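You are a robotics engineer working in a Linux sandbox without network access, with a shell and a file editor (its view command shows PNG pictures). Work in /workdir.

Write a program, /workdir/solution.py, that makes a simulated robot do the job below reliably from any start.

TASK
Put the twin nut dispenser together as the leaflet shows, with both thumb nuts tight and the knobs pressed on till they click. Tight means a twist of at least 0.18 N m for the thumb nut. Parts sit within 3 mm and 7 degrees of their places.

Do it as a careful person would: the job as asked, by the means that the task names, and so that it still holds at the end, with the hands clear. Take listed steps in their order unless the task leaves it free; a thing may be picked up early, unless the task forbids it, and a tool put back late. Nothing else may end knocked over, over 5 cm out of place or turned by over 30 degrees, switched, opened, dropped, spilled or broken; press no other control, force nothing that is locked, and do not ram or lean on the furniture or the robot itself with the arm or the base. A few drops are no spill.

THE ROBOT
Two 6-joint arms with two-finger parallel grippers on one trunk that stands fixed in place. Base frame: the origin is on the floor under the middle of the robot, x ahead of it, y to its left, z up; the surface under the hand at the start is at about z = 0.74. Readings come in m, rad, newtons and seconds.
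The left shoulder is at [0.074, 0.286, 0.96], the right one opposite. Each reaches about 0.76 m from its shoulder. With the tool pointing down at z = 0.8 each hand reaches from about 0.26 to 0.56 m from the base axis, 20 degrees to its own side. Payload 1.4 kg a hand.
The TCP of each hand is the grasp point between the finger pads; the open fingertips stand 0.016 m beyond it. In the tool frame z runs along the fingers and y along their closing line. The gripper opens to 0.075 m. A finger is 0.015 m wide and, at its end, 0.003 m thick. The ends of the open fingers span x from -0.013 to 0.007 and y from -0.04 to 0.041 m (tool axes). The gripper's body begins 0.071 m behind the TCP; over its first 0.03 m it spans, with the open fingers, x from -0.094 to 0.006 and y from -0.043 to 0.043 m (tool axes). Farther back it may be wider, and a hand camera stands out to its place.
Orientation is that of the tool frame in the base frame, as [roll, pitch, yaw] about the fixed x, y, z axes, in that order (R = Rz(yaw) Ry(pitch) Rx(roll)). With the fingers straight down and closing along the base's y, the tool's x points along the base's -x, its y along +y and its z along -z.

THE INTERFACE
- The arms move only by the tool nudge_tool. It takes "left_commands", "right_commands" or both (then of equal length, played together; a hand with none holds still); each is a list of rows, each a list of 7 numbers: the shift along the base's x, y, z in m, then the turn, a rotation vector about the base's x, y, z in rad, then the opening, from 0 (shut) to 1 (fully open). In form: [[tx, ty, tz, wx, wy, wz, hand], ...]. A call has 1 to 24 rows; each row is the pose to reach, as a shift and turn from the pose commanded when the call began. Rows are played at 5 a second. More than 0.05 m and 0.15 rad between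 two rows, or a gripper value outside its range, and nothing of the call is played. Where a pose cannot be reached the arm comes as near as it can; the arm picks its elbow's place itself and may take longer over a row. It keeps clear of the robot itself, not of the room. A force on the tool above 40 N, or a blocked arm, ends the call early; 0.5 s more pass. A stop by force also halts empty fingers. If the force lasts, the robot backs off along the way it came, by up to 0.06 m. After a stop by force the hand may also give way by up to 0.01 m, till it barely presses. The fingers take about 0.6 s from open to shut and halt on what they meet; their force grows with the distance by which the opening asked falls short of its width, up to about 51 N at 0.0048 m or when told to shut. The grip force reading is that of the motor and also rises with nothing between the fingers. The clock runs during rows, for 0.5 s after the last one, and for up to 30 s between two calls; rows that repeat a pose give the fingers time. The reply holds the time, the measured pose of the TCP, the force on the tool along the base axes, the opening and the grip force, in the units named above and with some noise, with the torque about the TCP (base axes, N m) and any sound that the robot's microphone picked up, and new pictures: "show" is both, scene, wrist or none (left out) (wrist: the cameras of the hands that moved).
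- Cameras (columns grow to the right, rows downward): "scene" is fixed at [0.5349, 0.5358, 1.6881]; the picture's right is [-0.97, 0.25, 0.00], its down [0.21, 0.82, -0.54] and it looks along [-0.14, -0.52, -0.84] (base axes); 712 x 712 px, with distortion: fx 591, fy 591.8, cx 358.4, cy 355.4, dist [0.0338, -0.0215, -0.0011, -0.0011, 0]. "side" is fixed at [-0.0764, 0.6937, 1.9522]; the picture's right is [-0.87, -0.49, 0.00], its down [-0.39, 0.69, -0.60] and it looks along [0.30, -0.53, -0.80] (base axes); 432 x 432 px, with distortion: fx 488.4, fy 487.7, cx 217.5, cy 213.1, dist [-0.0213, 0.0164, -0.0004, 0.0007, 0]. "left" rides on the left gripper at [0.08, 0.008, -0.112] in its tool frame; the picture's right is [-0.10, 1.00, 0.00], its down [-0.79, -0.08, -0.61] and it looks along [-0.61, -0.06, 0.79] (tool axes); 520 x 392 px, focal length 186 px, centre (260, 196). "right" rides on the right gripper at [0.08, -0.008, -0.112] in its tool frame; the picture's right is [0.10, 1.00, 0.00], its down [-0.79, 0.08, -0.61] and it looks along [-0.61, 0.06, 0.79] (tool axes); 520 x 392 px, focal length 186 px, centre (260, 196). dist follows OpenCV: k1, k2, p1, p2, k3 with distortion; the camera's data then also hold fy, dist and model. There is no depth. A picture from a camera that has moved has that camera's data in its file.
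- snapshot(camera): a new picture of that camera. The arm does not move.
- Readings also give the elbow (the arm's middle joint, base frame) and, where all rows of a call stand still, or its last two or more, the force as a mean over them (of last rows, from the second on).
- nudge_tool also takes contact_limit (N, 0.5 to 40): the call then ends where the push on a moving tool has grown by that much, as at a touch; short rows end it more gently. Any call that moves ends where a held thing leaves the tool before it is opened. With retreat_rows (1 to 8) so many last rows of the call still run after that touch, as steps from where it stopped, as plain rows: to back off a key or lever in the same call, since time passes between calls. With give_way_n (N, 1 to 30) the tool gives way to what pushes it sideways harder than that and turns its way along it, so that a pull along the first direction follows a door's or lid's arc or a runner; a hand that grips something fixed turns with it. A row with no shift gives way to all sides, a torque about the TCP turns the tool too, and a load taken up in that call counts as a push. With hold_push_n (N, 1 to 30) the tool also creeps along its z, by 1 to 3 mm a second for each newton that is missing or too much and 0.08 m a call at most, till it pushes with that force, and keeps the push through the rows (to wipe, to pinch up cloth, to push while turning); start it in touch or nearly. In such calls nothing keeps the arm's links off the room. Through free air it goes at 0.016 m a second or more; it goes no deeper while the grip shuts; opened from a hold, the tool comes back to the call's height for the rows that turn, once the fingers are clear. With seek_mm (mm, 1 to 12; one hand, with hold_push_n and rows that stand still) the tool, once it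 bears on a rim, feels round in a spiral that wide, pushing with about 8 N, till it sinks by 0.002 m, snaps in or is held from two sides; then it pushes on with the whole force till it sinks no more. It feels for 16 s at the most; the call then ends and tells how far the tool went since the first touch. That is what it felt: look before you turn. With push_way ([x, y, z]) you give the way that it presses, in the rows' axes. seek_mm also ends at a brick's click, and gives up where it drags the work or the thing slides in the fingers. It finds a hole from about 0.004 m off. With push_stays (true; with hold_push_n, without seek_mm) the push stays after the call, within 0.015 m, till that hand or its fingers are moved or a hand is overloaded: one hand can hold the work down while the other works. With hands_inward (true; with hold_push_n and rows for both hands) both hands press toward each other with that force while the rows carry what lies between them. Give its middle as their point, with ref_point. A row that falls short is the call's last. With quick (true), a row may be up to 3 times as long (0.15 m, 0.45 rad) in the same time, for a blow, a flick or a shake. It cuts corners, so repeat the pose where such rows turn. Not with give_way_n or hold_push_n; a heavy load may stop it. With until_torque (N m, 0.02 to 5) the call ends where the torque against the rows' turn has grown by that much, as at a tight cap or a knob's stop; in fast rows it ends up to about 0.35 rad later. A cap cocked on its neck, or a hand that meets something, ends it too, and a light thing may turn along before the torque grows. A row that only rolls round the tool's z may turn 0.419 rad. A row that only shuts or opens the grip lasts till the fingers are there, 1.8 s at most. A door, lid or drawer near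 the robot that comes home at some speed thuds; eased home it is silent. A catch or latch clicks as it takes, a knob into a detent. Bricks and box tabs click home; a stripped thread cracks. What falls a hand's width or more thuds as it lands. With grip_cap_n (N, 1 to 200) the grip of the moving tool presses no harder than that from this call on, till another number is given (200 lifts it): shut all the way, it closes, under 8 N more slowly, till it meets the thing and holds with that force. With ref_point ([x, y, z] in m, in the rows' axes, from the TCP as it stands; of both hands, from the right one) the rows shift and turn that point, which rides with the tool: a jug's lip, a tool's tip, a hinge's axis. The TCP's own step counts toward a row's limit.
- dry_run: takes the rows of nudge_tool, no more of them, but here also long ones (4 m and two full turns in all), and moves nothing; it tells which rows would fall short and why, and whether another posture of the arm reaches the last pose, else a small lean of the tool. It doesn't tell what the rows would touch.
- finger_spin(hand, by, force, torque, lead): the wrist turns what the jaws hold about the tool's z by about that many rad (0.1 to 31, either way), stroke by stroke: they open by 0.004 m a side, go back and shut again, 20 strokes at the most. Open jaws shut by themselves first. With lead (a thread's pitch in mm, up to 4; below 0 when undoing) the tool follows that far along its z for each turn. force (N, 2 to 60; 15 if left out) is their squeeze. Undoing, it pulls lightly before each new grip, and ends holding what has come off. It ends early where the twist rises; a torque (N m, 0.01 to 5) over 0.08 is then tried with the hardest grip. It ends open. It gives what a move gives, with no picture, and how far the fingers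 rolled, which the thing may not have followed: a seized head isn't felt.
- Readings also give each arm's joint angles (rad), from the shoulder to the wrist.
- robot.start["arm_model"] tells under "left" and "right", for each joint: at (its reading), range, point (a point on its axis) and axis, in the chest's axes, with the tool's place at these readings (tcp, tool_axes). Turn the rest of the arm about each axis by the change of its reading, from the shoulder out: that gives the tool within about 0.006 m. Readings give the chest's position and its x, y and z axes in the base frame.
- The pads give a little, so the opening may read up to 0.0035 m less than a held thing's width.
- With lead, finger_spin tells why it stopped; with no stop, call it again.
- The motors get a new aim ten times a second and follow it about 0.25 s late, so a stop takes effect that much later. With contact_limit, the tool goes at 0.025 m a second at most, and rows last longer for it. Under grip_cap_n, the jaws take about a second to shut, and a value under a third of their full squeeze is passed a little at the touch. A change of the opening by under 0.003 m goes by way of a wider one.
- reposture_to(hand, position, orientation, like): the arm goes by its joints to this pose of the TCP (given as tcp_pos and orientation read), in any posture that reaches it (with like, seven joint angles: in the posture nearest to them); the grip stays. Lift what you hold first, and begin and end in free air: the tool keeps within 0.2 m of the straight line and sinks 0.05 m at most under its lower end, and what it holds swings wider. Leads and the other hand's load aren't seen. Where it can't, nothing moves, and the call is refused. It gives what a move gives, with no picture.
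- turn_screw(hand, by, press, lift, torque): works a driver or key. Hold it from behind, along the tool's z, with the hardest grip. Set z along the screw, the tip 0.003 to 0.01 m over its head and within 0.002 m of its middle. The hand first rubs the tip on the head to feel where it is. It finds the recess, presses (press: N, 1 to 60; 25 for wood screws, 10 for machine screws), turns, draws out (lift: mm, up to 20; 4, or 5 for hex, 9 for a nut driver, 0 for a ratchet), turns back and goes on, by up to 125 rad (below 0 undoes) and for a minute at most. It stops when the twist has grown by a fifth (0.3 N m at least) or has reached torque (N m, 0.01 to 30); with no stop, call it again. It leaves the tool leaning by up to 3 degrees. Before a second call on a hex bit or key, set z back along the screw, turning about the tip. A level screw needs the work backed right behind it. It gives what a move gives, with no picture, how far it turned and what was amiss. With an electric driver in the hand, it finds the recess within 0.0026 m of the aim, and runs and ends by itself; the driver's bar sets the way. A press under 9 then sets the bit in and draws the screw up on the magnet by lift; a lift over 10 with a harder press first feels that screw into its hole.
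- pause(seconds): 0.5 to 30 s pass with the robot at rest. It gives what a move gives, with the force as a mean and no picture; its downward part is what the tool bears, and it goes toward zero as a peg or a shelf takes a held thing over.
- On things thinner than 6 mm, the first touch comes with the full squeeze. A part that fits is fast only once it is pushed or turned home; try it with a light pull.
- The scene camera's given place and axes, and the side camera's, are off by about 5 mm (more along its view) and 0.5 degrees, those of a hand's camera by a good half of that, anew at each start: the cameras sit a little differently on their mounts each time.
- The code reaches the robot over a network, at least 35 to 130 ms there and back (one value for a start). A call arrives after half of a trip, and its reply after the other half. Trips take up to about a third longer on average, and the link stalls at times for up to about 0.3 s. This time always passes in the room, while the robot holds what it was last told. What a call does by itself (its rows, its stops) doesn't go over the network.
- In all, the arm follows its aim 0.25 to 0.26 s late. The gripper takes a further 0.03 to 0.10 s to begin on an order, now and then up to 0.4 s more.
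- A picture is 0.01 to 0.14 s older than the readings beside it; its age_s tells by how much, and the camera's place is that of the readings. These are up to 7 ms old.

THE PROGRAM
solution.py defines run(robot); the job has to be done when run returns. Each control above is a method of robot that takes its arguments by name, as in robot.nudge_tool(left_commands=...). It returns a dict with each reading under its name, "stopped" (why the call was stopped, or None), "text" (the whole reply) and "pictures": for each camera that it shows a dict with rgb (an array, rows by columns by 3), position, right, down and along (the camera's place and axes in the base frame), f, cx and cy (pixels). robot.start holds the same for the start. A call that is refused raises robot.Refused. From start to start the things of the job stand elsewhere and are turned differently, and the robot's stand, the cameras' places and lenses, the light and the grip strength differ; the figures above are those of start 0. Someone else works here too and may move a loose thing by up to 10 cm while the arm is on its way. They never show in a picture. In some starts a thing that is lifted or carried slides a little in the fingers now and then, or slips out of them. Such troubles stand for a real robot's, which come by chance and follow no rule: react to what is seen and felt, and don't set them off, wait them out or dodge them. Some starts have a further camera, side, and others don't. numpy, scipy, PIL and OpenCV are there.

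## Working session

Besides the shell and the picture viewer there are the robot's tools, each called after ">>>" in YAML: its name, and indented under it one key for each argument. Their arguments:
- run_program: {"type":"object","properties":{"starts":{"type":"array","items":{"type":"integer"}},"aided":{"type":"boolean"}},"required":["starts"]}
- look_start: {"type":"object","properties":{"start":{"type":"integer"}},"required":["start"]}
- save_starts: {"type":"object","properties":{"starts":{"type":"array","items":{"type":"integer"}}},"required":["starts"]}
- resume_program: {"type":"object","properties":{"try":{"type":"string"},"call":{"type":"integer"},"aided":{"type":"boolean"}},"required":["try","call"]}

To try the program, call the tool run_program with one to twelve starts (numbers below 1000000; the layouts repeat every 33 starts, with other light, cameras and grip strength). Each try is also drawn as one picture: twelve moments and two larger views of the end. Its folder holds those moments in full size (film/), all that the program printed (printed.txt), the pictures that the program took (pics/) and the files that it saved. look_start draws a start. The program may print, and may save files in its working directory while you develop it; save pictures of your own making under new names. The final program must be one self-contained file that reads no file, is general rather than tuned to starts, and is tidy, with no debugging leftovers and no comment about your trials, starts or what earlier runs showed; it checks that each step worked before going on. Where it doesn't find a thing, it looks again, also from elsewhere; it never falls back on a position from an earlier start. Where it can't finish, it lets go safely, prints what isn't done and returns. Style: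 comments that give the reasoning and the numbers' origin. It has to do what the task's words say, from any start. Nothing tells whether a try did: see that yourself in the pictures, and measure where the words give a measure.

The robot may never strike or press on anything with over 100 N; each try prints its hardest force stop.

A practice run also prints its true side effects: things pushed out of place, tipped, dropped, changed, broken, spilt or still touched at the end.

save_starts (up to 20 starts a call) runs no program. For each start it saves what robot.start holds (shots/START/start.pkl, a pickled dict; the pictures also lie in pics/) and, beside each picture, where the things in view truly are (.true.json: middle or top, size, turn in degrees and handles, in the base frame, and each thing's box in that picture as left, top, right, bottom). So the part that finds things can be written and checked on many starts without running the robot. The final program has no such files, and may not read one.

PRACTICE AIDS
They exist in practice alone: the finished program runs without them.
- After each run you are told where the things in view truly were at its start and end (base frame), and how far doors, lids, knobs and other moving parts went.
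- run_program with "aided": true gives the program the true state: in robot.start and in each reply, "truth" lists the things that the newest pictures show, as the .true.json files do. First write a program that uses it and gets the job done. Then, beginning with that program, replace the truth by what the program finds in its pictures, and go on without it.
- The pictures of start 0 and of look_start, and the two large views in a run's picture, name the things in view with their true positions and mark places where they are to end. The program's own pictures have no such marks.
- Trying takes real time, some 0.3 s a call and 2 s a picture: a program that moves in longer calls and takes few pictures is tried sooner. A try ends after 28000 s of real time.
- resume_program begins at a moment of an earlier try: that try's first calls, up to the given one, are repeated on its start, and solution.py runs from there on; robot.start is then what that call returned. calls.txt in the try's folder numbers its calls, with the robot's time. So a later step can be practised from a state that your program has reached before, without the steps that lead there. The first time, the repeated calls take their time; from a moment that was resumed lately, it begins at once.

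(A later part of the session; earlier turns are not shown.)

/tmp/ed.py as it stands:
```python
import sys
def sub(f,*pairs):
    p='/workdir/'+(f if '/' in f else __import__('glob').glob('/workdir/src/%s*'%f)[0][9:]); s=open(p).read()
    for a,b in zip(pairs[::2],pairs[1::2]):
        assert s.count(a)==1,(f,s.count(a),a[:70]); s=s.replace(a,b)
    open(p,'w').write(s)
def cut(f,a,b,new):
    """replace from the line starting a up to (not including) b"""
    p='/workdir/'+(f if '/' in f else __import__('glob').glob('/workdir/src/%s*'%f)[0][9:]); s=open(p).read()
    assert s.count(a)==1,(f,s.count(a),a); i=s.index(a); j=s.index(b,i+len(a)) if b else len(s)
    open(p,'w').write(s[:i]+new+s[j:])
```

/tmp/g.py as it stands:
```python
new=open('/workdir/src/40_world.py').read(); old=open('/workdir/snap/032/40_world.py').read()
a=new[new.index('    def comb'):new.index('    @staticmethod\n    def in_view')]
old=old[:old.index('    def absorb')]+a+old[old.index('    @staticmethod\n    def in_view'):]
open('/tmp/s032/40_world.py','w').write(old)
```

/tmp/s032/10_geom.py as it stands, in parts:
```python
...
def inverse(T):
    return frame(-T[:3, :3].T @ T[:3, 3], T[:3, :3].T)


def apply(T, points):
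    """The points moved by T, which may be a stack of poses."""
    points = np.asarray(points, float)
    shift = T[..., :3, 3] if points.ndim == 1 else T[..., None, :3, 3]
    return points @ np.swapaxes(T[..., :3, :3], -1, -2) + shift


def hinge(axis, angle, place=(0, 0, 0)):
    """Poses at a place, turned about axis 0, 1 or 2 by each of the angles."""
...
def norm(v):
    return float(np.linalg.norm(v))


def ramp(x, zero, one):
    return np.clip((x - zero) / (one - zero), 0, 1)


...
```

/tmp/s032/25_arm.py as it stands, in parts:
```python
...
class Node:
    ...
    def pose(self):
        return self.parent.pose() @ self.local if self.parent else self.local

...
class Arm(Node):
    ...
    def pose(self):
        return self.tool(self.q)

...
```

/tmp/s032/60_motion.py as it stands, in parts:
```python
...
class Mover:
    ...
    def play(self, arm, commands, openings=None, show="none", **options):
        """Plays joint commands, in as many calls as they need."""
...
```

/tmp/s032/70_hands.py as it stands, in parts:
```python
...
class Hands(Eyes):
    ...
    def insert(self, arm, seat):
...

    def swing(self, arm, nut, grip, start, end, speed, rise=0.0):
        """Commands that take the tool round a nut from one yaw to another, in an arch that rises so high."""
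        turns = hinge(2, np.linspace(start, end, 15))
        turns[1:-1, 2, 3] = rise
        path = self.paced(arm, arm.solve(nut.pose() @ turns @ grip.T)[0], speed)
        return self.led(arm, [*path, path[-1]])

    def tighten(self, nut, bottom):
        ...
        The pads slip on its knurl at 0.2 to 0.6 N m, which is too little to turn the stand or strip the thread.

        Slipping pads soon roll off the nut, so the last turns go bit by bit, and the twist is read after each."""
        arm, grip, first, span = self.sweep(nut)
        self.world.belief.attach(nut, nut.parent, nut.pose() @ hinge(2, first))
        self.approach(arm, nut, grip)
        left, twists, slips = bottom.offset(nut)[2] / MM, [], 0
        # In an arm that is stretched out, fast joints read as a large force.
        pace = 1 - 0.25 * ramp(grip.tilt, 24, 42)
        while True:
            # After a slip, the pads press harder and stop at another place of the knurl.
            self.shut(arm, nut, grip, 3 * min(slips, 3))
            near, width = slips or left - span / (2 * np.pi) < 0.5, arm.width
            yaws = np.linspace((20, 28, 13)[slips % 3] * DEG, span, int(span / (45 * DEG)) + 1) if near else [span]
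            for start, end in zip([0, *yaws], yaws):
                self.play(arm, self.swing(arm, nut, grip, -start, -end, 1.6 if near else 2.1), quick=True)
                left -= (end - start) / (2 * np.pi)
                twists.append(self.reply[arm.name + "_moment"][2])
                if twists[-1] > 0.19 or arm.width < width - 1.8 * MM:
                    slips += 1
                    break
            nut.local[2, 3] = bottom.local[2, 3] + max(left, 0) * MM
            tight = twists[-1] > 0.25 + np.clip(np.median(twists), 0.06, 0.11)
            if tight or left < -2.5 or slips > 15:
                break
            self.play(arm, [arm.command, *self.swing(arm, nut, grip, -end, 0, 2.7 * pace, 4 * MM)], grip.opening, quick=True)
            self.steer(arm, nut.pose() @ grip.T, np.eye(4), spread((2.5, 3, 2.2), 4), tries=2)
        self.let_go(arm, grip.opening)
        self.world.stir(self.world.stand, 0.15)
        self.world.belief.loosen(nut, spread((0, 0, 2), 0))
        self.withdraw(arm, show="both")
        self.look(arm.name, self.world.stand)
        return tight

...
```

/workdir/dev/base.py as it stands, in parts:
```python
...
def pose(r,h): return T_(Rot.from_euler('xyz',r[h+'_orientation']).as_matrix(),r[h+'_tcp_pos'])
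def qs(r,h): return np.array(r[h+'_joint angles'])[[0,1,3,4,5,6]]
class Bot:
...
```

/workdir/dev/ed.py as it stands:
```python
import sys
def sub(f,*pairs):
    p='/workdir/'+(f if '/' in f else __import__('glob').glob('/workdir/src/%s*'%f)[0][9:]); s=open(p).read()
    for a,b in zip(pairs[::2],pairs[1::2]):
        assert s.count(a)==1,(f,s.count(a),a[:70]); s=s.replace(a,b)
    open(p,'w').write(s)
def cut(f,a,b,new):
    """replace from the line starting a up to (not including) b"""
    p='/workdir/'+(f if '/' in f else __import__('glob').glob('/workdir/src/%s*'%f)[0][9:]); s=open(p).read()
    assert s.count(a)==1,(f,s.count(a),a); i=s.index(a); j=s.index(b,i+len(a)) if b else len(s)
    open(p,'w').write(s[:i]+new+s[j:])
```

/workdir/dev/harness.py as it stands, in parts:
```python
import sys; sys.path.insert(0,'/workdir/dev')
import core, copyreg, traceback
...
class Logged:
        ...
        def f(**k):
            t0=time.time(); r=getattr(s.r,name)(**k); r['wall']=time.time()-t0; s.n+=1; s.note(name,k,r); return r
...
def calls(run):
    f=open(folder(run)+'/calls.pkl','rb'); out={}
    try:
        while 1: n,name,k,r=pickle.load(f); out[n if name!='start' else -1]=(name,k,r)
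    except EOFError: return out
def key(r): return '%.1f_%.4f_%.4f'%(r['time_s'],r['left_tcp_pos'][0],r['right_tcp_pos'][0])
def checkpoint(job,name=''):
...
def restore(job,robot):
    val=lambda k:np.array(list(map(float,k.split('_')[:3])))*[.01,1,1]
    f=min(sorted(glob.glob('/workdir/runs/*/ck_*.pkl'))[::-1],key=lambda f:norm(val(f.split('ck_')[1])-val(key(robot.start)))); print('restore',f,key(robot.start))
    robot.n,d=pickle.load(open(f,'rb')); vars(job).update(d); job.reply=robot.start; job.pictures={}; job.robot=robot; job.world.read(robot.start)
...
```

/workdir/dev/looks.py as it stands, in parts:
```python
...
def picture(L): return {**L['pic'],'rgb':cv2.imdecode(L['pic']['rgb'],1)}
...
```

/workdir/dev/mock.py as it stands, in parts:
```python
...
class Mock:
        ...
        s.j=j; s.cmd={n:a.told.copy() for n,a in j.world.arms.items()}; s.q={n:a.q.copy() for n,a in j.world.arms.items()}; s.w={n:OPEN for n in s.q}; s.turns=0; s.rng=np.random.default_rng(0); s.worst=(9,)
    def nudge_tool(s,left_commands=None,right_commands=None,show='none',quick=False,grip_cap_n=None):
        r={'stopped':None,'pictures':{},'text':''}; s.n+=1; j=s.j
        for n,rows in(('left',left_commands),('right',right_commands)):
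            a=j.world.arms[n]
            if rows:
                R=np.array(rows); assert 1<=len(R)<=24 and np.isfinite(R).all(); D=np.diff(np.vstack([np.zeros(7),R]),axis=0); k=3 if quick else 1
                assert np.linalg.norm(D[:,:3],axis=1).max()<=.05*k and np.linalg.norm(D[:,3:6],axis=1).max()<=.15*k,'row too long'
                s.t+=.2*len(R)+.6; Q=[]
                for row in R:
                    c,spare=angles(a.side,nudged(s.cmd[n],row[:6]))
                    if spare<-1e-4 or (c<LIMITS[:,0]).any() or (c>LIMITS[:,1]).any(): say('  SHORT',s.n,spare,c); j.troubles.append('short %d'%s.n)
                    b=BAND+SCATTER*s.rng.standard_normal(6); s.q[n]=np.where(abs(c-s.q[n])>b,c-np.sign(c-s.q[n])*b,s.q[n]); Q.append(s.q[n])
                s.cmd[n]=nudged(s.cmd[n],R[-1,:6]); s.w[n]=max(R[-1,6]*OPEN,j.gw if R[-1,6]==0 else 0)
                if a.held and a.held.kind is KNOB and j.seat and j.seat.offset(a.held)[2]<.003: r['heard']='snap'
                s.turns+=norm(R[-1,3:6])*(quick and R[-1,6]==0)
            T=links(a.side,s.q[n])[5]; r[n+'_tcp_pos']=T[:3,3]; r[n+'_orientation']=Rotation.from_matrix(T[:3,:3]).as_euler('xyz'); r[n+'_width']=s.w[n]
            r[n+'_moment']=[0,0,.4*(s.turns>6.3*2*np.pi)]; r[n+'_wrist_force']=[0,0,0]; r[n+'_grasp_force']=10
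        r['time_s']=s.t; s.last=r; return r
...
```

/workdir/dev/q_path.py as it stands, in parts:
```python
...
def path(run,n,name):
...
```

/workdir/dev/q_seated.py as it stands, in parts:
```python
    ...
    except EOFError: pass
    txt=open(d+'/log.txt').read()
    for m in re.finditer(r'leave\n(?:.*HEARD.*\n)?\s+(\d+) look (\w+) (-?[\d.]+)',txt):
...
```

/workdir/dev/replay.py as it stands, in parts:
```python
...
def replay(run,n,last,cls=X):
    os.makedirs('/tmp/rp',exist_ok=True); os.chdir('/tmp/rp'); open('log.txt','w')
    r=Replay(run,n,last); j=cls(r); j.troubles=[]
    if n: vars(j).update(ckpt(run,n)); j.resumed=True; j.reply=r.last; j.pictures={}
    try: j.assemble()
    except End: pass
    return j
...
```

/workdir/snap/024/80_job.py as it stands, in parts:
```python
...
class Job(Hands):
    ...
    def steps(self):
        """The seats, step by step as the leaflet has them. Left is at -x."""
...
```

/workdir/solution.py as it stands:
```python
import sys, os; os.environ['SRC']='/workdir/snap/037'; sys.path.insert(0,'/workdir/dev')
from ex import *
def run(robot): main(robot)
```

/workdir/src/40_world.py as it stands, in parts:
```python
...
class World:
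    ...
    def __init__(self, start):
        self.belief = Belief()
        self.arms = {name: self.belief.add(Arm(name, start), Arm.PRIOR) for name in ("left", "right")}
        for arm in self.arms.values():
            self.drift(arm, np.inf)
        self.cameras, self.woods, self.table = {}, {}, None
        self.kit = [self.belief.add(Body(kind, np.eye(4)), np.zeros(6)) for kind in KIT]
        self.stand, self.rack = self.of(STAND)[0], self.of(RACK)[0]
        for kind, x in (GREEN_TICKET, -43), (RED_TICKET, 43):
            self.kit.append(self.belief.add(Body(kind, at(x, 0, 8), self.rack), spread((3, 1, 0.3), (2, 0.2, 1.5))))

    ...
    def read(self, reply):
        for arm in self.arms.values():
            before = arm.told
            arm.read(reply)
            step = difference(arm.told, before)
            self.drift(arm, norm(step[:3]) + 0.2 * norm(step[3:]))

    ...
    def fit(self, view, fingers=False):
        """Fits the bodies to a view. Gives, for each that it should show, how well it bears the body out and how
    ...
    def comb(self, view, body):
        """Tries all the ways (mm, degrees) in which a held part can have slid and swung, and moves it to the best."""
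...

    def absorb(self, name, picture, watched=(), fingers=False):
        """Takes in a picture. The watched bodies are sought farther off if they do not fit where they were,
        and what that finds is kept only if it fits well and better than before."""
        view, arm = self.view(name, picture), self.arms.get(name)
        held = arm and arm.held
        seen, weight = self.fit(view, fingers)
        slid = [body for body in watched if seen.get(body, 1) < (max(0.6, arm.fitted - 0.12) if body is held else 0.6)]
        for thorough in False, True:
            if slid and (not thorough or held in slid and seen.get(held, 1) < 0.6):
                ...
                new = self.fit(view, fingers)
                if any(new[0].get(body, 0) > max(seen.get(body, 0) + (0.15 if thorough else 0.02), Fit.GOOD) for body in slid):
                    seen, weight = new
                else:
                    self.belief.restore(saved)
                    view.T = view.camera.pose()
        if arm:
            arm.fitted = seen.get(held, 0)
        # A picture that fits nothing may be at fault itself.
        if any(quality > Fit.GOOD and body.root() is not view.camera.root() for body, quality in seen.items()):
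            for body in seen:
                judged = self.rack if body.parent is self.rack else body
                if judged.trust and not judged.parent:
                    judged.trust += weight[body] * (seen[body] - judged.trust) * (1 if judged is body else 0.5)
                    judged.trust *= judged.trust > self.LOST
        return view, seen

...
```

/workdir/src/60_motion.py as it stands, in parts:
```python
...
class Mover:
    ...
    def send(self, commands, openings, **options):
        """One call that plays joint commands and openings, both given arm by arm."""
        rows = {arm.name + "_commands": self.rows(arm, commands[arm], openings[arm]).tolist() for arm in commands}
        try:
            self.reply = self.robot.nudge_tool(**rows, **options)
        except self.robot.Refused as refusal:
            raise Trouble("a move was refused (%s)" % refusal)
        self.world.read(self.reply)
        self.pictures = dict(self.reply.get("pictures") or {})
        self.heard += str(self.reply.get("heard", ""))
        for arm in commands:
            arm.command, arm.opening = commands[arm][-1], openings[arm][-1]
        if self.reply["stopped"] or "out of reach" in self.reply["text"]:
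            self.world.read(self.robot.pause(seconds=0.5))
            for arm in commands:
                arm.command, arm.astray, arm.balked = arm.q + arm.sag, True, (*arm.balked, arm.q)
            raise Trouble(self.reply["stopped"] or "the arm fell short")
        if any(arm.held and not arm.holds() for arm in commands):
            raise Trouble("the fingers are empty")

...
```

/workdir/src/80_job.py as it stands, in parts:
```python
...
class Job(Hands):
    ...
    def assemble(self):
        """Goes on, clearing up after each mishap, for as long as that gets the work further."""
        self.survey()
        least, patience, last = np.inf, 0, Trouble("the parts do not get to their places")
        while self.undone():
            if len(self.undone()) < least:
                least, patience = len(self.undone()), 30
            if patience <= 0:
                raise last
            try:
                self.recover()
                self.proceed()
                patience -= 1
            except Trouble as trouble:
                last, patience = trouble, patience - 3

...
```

```bash
cd /workdir/dev; cat > /tmp/e4.py <<'EOF'
import sys; sys.path.insert(0,'/workdir/dev')
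from ed import *
cut('40','''    def absorb(self''','''        # A picture that fits nothing''','''    def retry(self, view, fingers, old, bodies, shake, gain):
        """Shakes the bodies and fits anew. That is kept only if one of them then fits well, and better by this gain."""
        saved = self.belief.saved()
        for body in bodies:
            shake(body)
        new = self.fit(view, fingers)
        if any(new[0].get(body, 0) > max(old[0].get(body, 0) + gain, Fit.GOOD) for body in bodies):
            return new
        self.belief.restore(saved)
        view.T = view.camera.pose()
        return old

    def absorb(self, name, picture, watched=(), fingers=False):
        """Takes in a picture. The watched bodies are sought farther off if they do not fit where they were."""
        view, arm = self.view(name, picture), self.arms.get(name)
        held = arm and arm.held
        before = held and held.local
        seen, weight = self.fit(view, fingers)
        slid = [body for body in watched if seen.get(body, 1) < (max(0.6, arm.fitted - 0.12) if body is held else 0.6)]
        if slid:
            seen, weight = self.retry(view, fingers, (seen, weight), slid, self.stir, 0.02)
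        if held in slid and seen.get(held, 1) < 0.6:
            seen, weight = self.retry(view, fingers, (seen, weight), [held], lambda body: self.comb(view, body), 0.15)
        # A held part that fits this badly is more likely to be hard to see than to be where the fit has put it.
        if seen.get(held, 1) < 0.35:
            held.local = before
        if arm:
            arm.fitted = seen.get(held, 0)
''')
EOF
python3 /tmp/e4.py; python3 /tmp/g.py; SRC=/tmp/s032 timeout 500 python3 replay.py 033_148 459 467 | cut -c1-150 | tail -4; timeout 500 python3 replay.py 037_184 29 38 | cut -c1-150 | tail -2
cat > /tmp/d3.py <<'EOF'
import sys,glob,re; sys.path.insert(0,'/workdir/dev')
from harness import *
for d in sorted(glob.glob('/workdir/runs/03[3-7]_start*')):
    run=d.split('/')[-1].replace('_start','_')
    try: C=calls(run); L=open(d+'/log.txt').read()
    except Exception: continue
    for m in re.finditer(r'== screw call (\d+).*\n  sweep (\w+) (\d+) ([\d.]+)',L):
        n,arm=int(m[1]),m[2]; out=[]; k=n
        while len(out)<5 and k+1 in C and k<n+60:
            k+=1; nm,kk,r=C[k]
            if kk.get('quick') and kk[arm+'_commands'][-1][6]==0 and 'time_s' in r:
                p0=np.array(C[k-1][2][arm+'_tcp_pos']); p=np.array(r[arm+'_tcp_pos']); c=np.array(kk[arm+'_commands'][-1][:3])
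                out.append('%+.0f/%+.0f(%.0f)'%((p-p0)[2]*1e3,c[2]*1e3,r[arm+'_wrist_force'][2]))
        print(run,n,arm[0],m[3],m[4][:3],*out)
EOF
python3 /tmp/d3.py | sort -k4,4n | awk 'NR%2==0 || $4>=30'
```

```text
    464 look lid 0.90  e-t [1.1 -0.8 -0.0] tilt 0
    width 35.4 in hand [-3.8 0.2 2.9 -0.9 2.0 -1.1]
    465 look lid 0.94 hopper 0.67 off [-4.3 4.7 21.1 -1.7 0.5 1.7] e-t [-0.2 0.9 -0.1] tilt 1

    38 look hopper 0.30 knob 0.90  e-t [0.9 2.7 0.7] tilt 2

033_155 201 r 0 210 +0/+4(-1)
033_160 90 l 0 210 +1/-1(-0) +2/+9(1) +2/+18(1) +1/-1(1) +3/+18(0)
037_172 72 r 0 210 +2/+15(-1) +1/+2(-0) +1/+2(1) +1/+2(-0) +1/+2(-0)
037_194 123 l 0 210 -1/+13(1) -1/-1(0) -2/-1(-1) -2/-1(1) -1/-1(0)
033_143 134 l 6 210 +0/+8(2) +0/+6(1) +1/+15(-0) -0/+5(0) -1/-2(0)
033_150 134 r 6 210 -1/+20(0) -2/-1(0) -2/-1(0) -2/-1(0) -2/-1(0)
037_184 144 l 6 210 +0/+19(0) -0/-2(0) -1/-0(-0) -1/-0(1) -0/-0(-1)
033_157 91 l 12 180 -1/-18(0) +0/+1(0) -0/+1(0) +0/+1(0) -1/-10(-0)
033_159 215 l 12 210 +1/+13(3)
037_170 169 l 12 180 +0/+6(-3) -0/+0(0) +0/+0(-0) +0/+0(-0) -0/+0(-0)
037_185 129 l 12 180 -1/-6(1) +0/+4(-2) -1/-6(0) +0/+0(1) +0/+4(2)
033_143 245 r 18 150 -0/-4(1) -1/-8(0) +0/-2(-0) +0/+2(-1) +0/+2(0)
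033_138 77 l 24 150 +1/-16(0) +2/+2(0) +2/+2(0) +2/+2(-1) +2/+2(-1)
033_164 155 r 24 135 -2/+3(-1) -2/-1(0) -1/-1(1) -2/-13(-0) -1/-1(-0)
037_184 241 l 24 135 -1/-18(-0) +0/+0(-1) -0/+0(-1) -0/+0(0) -0/+0(1)
033_159 71 r 30 135 +1/+9(-0) +1/+0(-0) +1/+0(0) +1/+0(0) +1/+0(0)
033_164 67 l 30 135 -2/-4(-1) -2/-1(0) -1/-1(-1) -1/+3(-1) -2/-1(-0)
037_197 75 l 30 135 -1/+7(-2) -2/-2(1) -1/-2(1) -1/-2(1) -1/-2(0)
033_160 187 l 36 135 -4/-14(1) -4/-2(0) -3/-2(-0) -4/-2(-0) -4/-2(1)
037_166 128 r 36 135 -3/-20(-1) -2/-0(0) -2/-2(-0) -2/-2(-0) -2/-2(0)
037_180 230 l 36 135 +1/-7(0) +1/-7(0) +2/+5(-2) +2/+3(-1) +2/-3(-0)
037_180 273 l 36 135 +2/+9(0) +2/+3(-0) -2/-18(-1) -2/-2(-0) +3/+12(-0)
037_197 121 l 36 150 -3/-13(0) -3/-2(-0) -1/+12(2) -1/-0(0) -2/-15(0)
033_148 205 r 42 135 -7/-7(-0) -7/-5(0) -6/-5(0) -7/-5(-0) -6/-5(0)
037_177 195 r 42 90. -1/-12(0) -0/-14(0) +0/-0(-1) +0/-0(-0) +0/-0(-0)
037_180 183 l 42 135 +2/-5(0) +3/+3(-0) +2/-4(-1) +2/-4(0) +2/-4(0)
037_195 226 r 42 135 +9/-13(-0)
033_138 153 l 48 119 +5/-8(1) +5/-4(-0) +6/+6(0) +6/-4(-1) +6/+5(-1)
037_166 229 l 48 105 -9/-16(0) -8/-9(-0) -9/-16(-0) -8/-9(-0) -8/-9(-1)
037_195 94 l 48 105 -4/-14(1) -4/-10(1) -5/-10(-0) -4/-10(-0) -4/-9(0)
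```

```bash
cd /workdir/dev; grep -n "call 226" -B14 -A14 /workdir/runs/037_start195/log.txt | cut -c1-170; cat > /tmp/d4.py <<'EOF'
import sys; sys.path.insert(0,'/workdir/dev')
from replay import *
class Y(X):
    def send(s,c,o,**k):
        super().send(c,o,**k); a=list(c)[0]; nut=[x.body for x in s.steps[2] if x.body and x not in s.tight][0]
        print(s.robot.n,len(c[a]),f(apply(inverse(nut.pose()),apply(a.pose(),PINCH[:3,3]))*1e3),'w %.1f'%(a.width*1e3),s.reply[a.name+'_wrist_force'],s.reply[a.name+'_moment'],f((a.command-a.q)*1e3,0),f(a.q,2))
replay(sys.argv[1],int(sys.argv[2]),int(sys.argv[3]),Y)
EOF
SRC=/workdir/snap/037 python3 /tmp/d4.py 037_195 226 238
```

```text
87-    207 steer 2 from 4.0 [-1.8 -0.5 -2.9 -0.4 0.2 0.3]
88-    210 steer 2 from 8.7 [-1.1 -0.9 -1.3 0.0 -0.1 0.2]
89-    212 look nut 0.95  
90-    width 25.0 in hand [2.0 0.3 1.3 0.0 0.9 -0.1]
91-    213 look nut 0.94 stand 0.83 off [0.3 0.2 21.9 -0.7 -0.5 -0.2] 
92-    215 steer 1 from 5.9 [-0.5 1.0 7.2 -0.3 0.5 -0.5]
93-    216 look nut 0.83 stand 0.71 off [-1.5 1.7 8.2 -0.6 0.7 -0.4] 
94-    219 steer 3 from 2.6 [-0.0 0.9 8.6 -0.8 -0.0 0.2]
95-    220 RUB from [-0.5 1.9 4.8 -0.9 0.1 0.1] rounds 3 True [3.0 -2.0 -0.5 -2.1 -0.2 -0.3]
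96-    223 enter True [3.0 -2.0 -0.5 -2.1 -0.2 -0.3]
97-    224 look nut 0.94 stand 0.83 off [0.6 0.1 0.4 0.5 0.3 -0.3] 
98-    sink True [0.6 0.1 0.4 0.5 0.3 -0.3] 
99-    leave
100-    226 look nut 0.96 off [0.8 0.2 -0.4 0.4 0.5 -0.4] 
101:== screw call 226 t 478.3 cpu 58
102-  sweep right 42 135.0
103-    227 look nut 0.96  
104-  TROUBLE 235 the fingers missed the thumb nut
105-    twists 0.01 |
106-== thumb nut call 237 t 500.5 cpu 59
107-  inspect [0.558 -0.133 0.748] 0.55
108-  inspect [0.678 0.249 0.748] 0.55
109-  pick thumb nut left tilt 48 w 24.6 at [0.678 0.249 0.748] trust 0.58
110-    246 look nut 0.00  
111-  TROUBLE 246 something has been moved
112-== thumb nut call 246 t 528.4 cpu 68
113-  inspect [0.678 0.249 0.748] 0.55
114-  inspect [0.678 0.249 0.748] 0.42
115-  inspect [0.507 0.042 0.753] 0.55
227 14 [1.5 -0.9 48.5] w 44.5 [-6.6, -0.1, -0.9] [-0.06, -0.04, -0.03] [-7 25 -19 17 -20 -15] [0.18 0.87 0.98 1.01 0.91 -1.13]
228 2 [3.6 0.9 38.8] w 44.5 [0.8, -0.1, 1.0] [-0.06, 0.06, 0.0] [-4 3 26 -29 -22 -11] [0.18 0.87 1.02 0.95 0.90 -1.14]
229 1 [-1.5 0.2 27.9] w 44.5 [-5.7, -1.0, -1.8] [-0.04, -0.03, 0.06] [-4 17 -2 12 -5 -1] [0.18 0.89 1.02 0.97 0.90 -1.14]
230 2 [1.0 -0.3 13.1] w 44.5 [4.6, 1.0, -0.4] [-0.08, 0.03, 0.02] [-6 -33 14 -23 -20 11] [0.18 0.89 1.09 0.88 0.90 -1.14]
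231 1 [0.9 1.3 13.8] w 23.5 [2.2, 0.4, 0.5] [-0.04, -0.01, -0.04] [-6 -27 0 -5 -9 1] [0.18 0.88 1.10 0.87 0.89 -1.13]
232 13 [4.0 2.5 19.8] w 23.5 [-4.5, -2.6, -0.5] [0.05, 0.01, 0.01] [6 37 -37 46 17 19] [0.49 1.02 0.80 1.17 2.30 1.37]
233 15 [3.5 0.1 17.9] w 44.5 [-5.2, -0.9, -0.2] [-0.04, 0.0, -0.05] [-6 19 -10 17 -22 -20] [0.18 0.88 1.09 0.87 0.91 -1.13]
234 1 [0.0 -0.1 16.7] w 44.5 [-1.0, 0.3, -0.2] [0.02, -0.04, -0.02] [6 -5 -3 13 22 -8] [0.18 0.88 1.09 0.89 0.92 -1.14]
235 1 [-1.5 -2.0 15.8] w 5.3 [0.7, 0.3, -0.1] [0.06, 0.01, -0.03] [5 -2 -8 7 11 -7] [0.19 0.88 1.09 0.90 0.93 -1.14]
236 2 [-1.5 -2.2 119.5] w 21.3 [-1.8, -0.1, -0.8] [0.02, 0.01, 0.0] [-0 -5 -5 -5 -1 -2] [0.18 0.88 1.09 0.90 0.93 -1.13]
237 4 [-2.9 -32.2 156.0] w 21.3 [0.3, 1.0, -2.1] [-0.08, -0.04, -0.04] [-4 -33 -11 17 -19 -9] [0.12 0.83 1.03 1.04 0.91 -1.21]Traceback (most recent call last):
  File "/tmp/d4.py", line 7, in <module>
    replay(sys.argv[1],int(sys.argv[2]),int(sys.argv[3]),Y)
    ~~~~~~^^^^^^^^^^^^^^^^^^^^^^^^^^^^^^^^^^^^^^^^^^^^^^^^^
  File "/workdir/dev/replay.py", line 22, in replay
    try: j.assemble()
         ~~~~~~~~~~^^
  File "/workdir/snap/037/80_job.py", line 274, in assemble
    self.proceed()
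    ~~~~~~~~~~~~^^
  File "/workdir/snap/037/80_job.py", line 261, in proceed
    self.advance(seats)
    ~~~~~~~~~~~~^^^^^^^
  File "/workdir/dev/ex.py", line 56, in advance
    s.guard(super().advance,seats)
    ~~~~~~~^^^^^^^^^^^^^^^^^^^^^^^
  File "/workdir/dev/ex.py", line 50, in guard
    try: return fn(*a)
                ~~^^^^
  File "/workdir/snap/037/80_job.py", line 168, in advance
    self.locate(others, needed=False)
    ~~~~~~~~~~~^^^^^^^^^^^^^^^^^^^^^^
  File "/workdir/snap/037/65_eyes.py", line 99, in locate
    self.inspect(body.middle(), least)
    ~~~~~~~~~~~~^^^^^^^^^^^^^^^^^^^^^^
  File "/workdir/dev/ex.py", line 69, in inspect
    def inspect(s,p,least): say('  inspect',f(p,3),least); super().inspect(p,least)
                                                           ~~~~~~~~~~~~~~~^^^^^^^^^
  File "/workdir/snap/037/65_eyes.py", line 59, in inspect
    self.travel(arm, shifted(pose, rise * EZ), OPEN, show="wrist")
    ~~~~~~~~~~~^^^^^^^^^^^^^^^^^^^^^^^^^^^^^^^^^^^^^^^^^^^^^^^^^^^
  File "/workdir/snap/037/60_motion.py", line 172, in travel
    self.follow(arm, stations, 1 - 0.6 * ramp(lack, 0.003, 0.012), openings=opening, **options)
    ~~~~~~~~~~~^^^^^^^^^^^^^^^^^^^^^^^^^^^^^^^^^^^^^^^^^^^^^^^^^^^^^^^^^^^^^^^^^^^^^^^^^^^^^^^^
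  File "/workdir/dev/ex.py", line 74, in follow
    super().follow(arm,st,*a,**k)
    ~~~~~~~~~~~~~~^^^^^^^^^^^^^^^
  File "/workdir/snap/037/60_motion.py", line 121, in follow
    self.play(arm, np.vstack([commands, commands[-1]]) if "show" in options else commands, **options)
    ~~~~~~~~~^^^^^^^^^^^^^^^^^^^^^^^^^^^^^^^^^^^^^^^^^^^^^^^^^^^^^^^^^^^^^^^^^^^^^^^^^^^^^^^^^^^^^^^^
  File "/workdir/dev/ex.py", line 46, in play
    super().play(arm,c,openings,**k)
    ~~~~~~~~~~~~^^^^^^^^^^^^^^^^^^^^
  File "/workdir/snap/037/60_motion.py", line 78, in play
    self.send({arm: commands[:count]}, {arm: openings[:count]}, show=show if count == len(commands) else "none", **options)
    ~~~~~~~~~^^^^^^^^^^^^^^^^^^^^^^^^^^^^^^^^^^^^^^^^^^^^^^^^^^^^^^^^^^^^^^^^^^^^^^^^^^^^^^^^^^^^^^^^^^^^^^^^^^^^^^^^^^^^^^
  File "/tmp/d4.py", line 5, in send
    super().send(c,o,**k); a=list(c)[0]; nut=[x.body for x in s.steps[2] if x.body and x not in s.tight][0]
                                             ~~~~~~~~~~~~~~~~~~~~~~~~~~~~~~~~~~~~~~~~~~~~~~~~~~~~~~~~~~~^^^
IndexError: list index out of range
```

```bash
cd /workdir/dev; cat > /tmp/d5.py <<'EOF'
import sys,glob,re; sys.path.insert(0,'/workdir/dev')
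from harness import *
for d in sorted(glob.glob('/workdir/runs/03[3-7]_start*')):
    run=d.split('/')[-1].replace('_start','_')
    try: C=calls(run)
    except Exception: continue
    for k in sorted(C):
        nm,kk,r=C[k]
        if k>0 and r.get('stopped'):
            arm='left' if 'left_commands' in kk else 'right'; R=np.array(kk[arm+'_commands']); D=np.diff(np.vstack([np.zeros(7),R]),axis=0)
            print(run,k,arm[0],'Q' if kk.get('quick') else '-',len(R),'open %.2f'%R[-1,6],'step %.0f mm %.2f rad'%(np.linalg.norm(D[:,:3],axis=1).max()*1e3,np.linalg.norm(D[:,3:6],axis=1).max()),'dt %.1f'%(r['time_s']-C[max(x for x in C if x<k and 'time_s' in C[x][2])][2]['time_s']),np.round(r[arm+'_joint angles'],2),r['stopped'][:70])
EOF
python3 /tmp/d5.py | grep -v "leaves\|left the\|slipped" | cut -c1-200 | head -30; grep -h "hardest" /workdir/runs/037*/*.txt | head
```

```text
033_143 242 r Q 13 open 0.59 step 9 mm 0.26 rad dt 1.5 [0.55 0.96 0.   0.87 1.18 1.91 1.31] stopped in row 4 (right hand): the force on the tool passed its limit 
033_164 103 l Q 13 open 0.59 step 17 mm 0.24 rad dt 1.4 [ 0.18  0.93  0.    0.95  1.11  1.08 -1.31] stopped in row 4 (left hand): the force on the tool passed its limit a
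037_180 223 l Q 15 open 0.59 step 18 mm 0.20 rad dt 1.4 [ 0.34  0.94  0.    0.99  0.91  0.85 -1.19] stopped in row 4 (left hand): the force on the tool passed its limit a
037_180 266 l Q 13 open 0.59 step 23 mm 0.24 rad dt 1.3 [ 0.37  0.98  0.    0.89  0.99  0.95 -1.18] stopped in row 3 (left hand): the force on the tool passed its limit a
037_195 285 l - 1 open 0.00 step 0 mm 0.00 rad dt 5.6 [ 0.19  0.91  0.    1.57  0.04  1.   -0.61] stopped in row 1 (left hand): the force on the tool passed its limit a
037_195 301 l - 1 open 0.00 step 0 mm 0.00 rad dt 3.1 [ 0.18  0.91  0.    1.55  0.08  0.96 -0.62] stopped in row 1 (left hand): the force on the tool passed its limit a
037_195 385 r - 9 open 0.59 step 32 mm 0.03 rad dt 2.4 [0.15 1.04 0.   0.83 1.27 1.42 1.94] stopped in row 9 (right hand): the arm was blocked (hand on something 
037_197 114 l Q 13 open 0.59 step 19 mm 0.24 rad dt 1.4 [ 0.18  0.95  0.    0.93  1.12  1.07 -1.31] stopped in row 4 (left hand): the force on the tool passed its limit a
```

```bash
cd /workdir/dev; cat > /tmp/e5.py <<'EOF'
import sys; sys.path.insert(0,'/workdir/dev')
from ed import *
sub('70','''    def swing(self, arm, nut, grip, start, end, speed, rise=0.0):
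        """Commands that take the tool round a nut from one yaw to another, in an arch that rises so high."""
        turns = hinge(2, np.linspace(start, end, 15))
        turns[1:-1, 2, 3] = rise
''','''    def swing(self, arm, nut, grip, start, end, speed, rise=0.0):
        """Commands that take the tool round a nut from one yaw to another, in an arch that rises so high,
        or bearing down by so much."""
        turns = hinge(2, np.linspace(start, end, 15))
        turns[1:-1 if rise > 0 else None, 2, 3] = rise
''','''        pace = 1 - 0.25 * ramp(grip.tilt, 24, 42)
''','''        pace = 2.7 - ramp(grip.tilt, 12, 36)
''','''                self.play(arm, self.swing(arm, nut, grip, -start, -end, 1.6 if near else 2.1), quick=True)
''','''                # Till it has caught its thread, an arm that trails its command could lift the nut off the stud.
                bear = -8 * MM * (left > 5.5)
                self.play(arm, self.swing(arm, nut, grip, -start, -end, 1.6 if near else min(pace, 2.1), bear), quick=True)
''','2.7 * pace, 4 * MM','pace, 4 * MM')
sub('80','''    except Trouble as trouble:
        print("Not finished''','''    except Exception as trouble:
        print("Not finished''','''            except Trouble as trouble:
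                last, patience''','''            except (Trouble, ValueError) as trouble:
                last, patience''','''            except Trouble as trouble:
                print("While''','''            except Exception as trouble:
                print("While''')
sub('40','''        self.cameras, self.woods, self.table = {}, {}, None
''','''        self.cameras, self.woods, self.table = {}, {}, None
''')
EOF
python3 /tmp/e5.py; grep -n "left, twists" ../src/70_hands.py; grep -n "world.table\|self.table" ../src/*.py | cut -c1-150; sed -n '/def table/,/^$/p' ../src/30_vision.py
```

```text
274:        left, twists, slips = bottom.offset(nut)[2] / MM, [], 0
../src/40_world.py:22:        self.cameras, self.woods, self.table = {}, {}, None
../src/40_world.py:196:        search = Search(view, self.table, [b.shape() for b in self.bodies if b is not body])
../src/40_world.py:211:        if self.table is None:
../src/40_world.py:212:            self.table = view.table()
../src/40_world.py:219:            search = search or Search(view, self.table, [b.shape() for b in self.bodies])
../src/40_world.py:220:            kind, region, limit = self.with_load(body), self.table.copy(), FACING.get(body.kind)
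../src/50_plan.py:20:        self.arm, self.edge = arm, world.table[0]
../src/50_plan.py:255:    x0, x1, y0, y1 = world.table
../src/80_job.py:197:        cost = np.linalg.norm(grid - here, axis=1) / 0.03 + 30 * ramp(grid[:, 0] - world.table[0], 0.13, 0.08)
    def table(self):
        """The table's extent (x0, x1, y0, y1), as far as this picture shows it."""
        x, y = np.mgrid[0.1:1.1:0.005, -1.1:1.1:0.005]
        pixels = self.project(np.stack([x, y, np.full_like(x, TABLE)], -1))
        wood = cv2.morphologyEx(np.uint8((read(self.looks[WOOD], pixels) > 0.5) & self.inside(pixels)),
                                cv2.MORPH_OPEN, np.ones((7, 7))) > 0
        x, y = x[wood.sum(1) > 12, 0], y[0, wood.sum(0) > 12]
        return np.array([x[0], x[-1], y[0], y[-1]])
```

```bash
cd /workdir/dev; sed -i 's/bear = -8 \* MM \* (left > 5.5)/bear = -8 * MM * (len(twists) < 2)/' ../src/70_hands.py; (python3 mock.py 18 7 0 1 2 3 4 5 6 8 9 10 11 12 13 14 15 > /tmp/ma.txt 2>&1 & python3 mock.py 16 17 19 20 21 22 23 24 25 26 27 28 29 30 31 32 > /tmp/mb.txt 2>&1; wait); cut -c1-110 /tmp/ma.txt /tmp/mb.txt
```

```text
Still running in the background as job /tmp/bash_jobs.1000/e257b04356ce (pid 12747).
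```

```bash
cut -c1-90 /tmp/ma.txt /tmp/mb.txt | awk '{print $1,$2,$5,$7,$10,$11,$12}' | column -c 200
```

```text
bash: column: command not found
```

```bash
cd /workdir; cat /tmp/ma.txt /tmp/mb.txt | awk '{printf "%s %s t%s %s %s| ", $1,$2,$5,$10,($10=="[]"?"":$11" "$12" "$13)}'; rm -rf snap/038; cp -r src snap/038; printf "import sys, os; os.environ['SRC']='/workdir/snap/038'; sys.path.insert(0,'/workdir/dev')\nfrom ex import *\ndef run(robot): main(robot)\n" > solution.py
```

```text
18 DONE t746 [] | 7 DONE t746 [] | 0 DONE t709 [] | 1 DONE t807 [] | 2 DONE t754 [] | 3 DONE t689 [] | 4 DONE t808 [] | 5 DONE t671 [] | 6 DONE t869 [] | 8 DONE t795 [] | 9 DONE t697 [] | 10 DONE t687 [] | 11 DONE t736 [] | 12 DONE t817 [] | 13 DONE t701 [] | 14 DONE t727 [] | 15 DONE t803 [] | 16 DONE t758 [] | 17 DONE t827 [] | 19 DONE t822 [] | 20 DONE t727 [] | 21 DONE t698 [] | 22 DONE t795 [] | 23 DONE t668 [] | 24 DONE t697 [] | 25 DONE t767 [] | 26 DONE t726 [] | 27 DONE t676 [] | 28 DONE t742 [] | 29 DONE t681 [] | 30 DONE t878 [] | 31 DONE t688 [] | 32 DONE t736 [] | 
```

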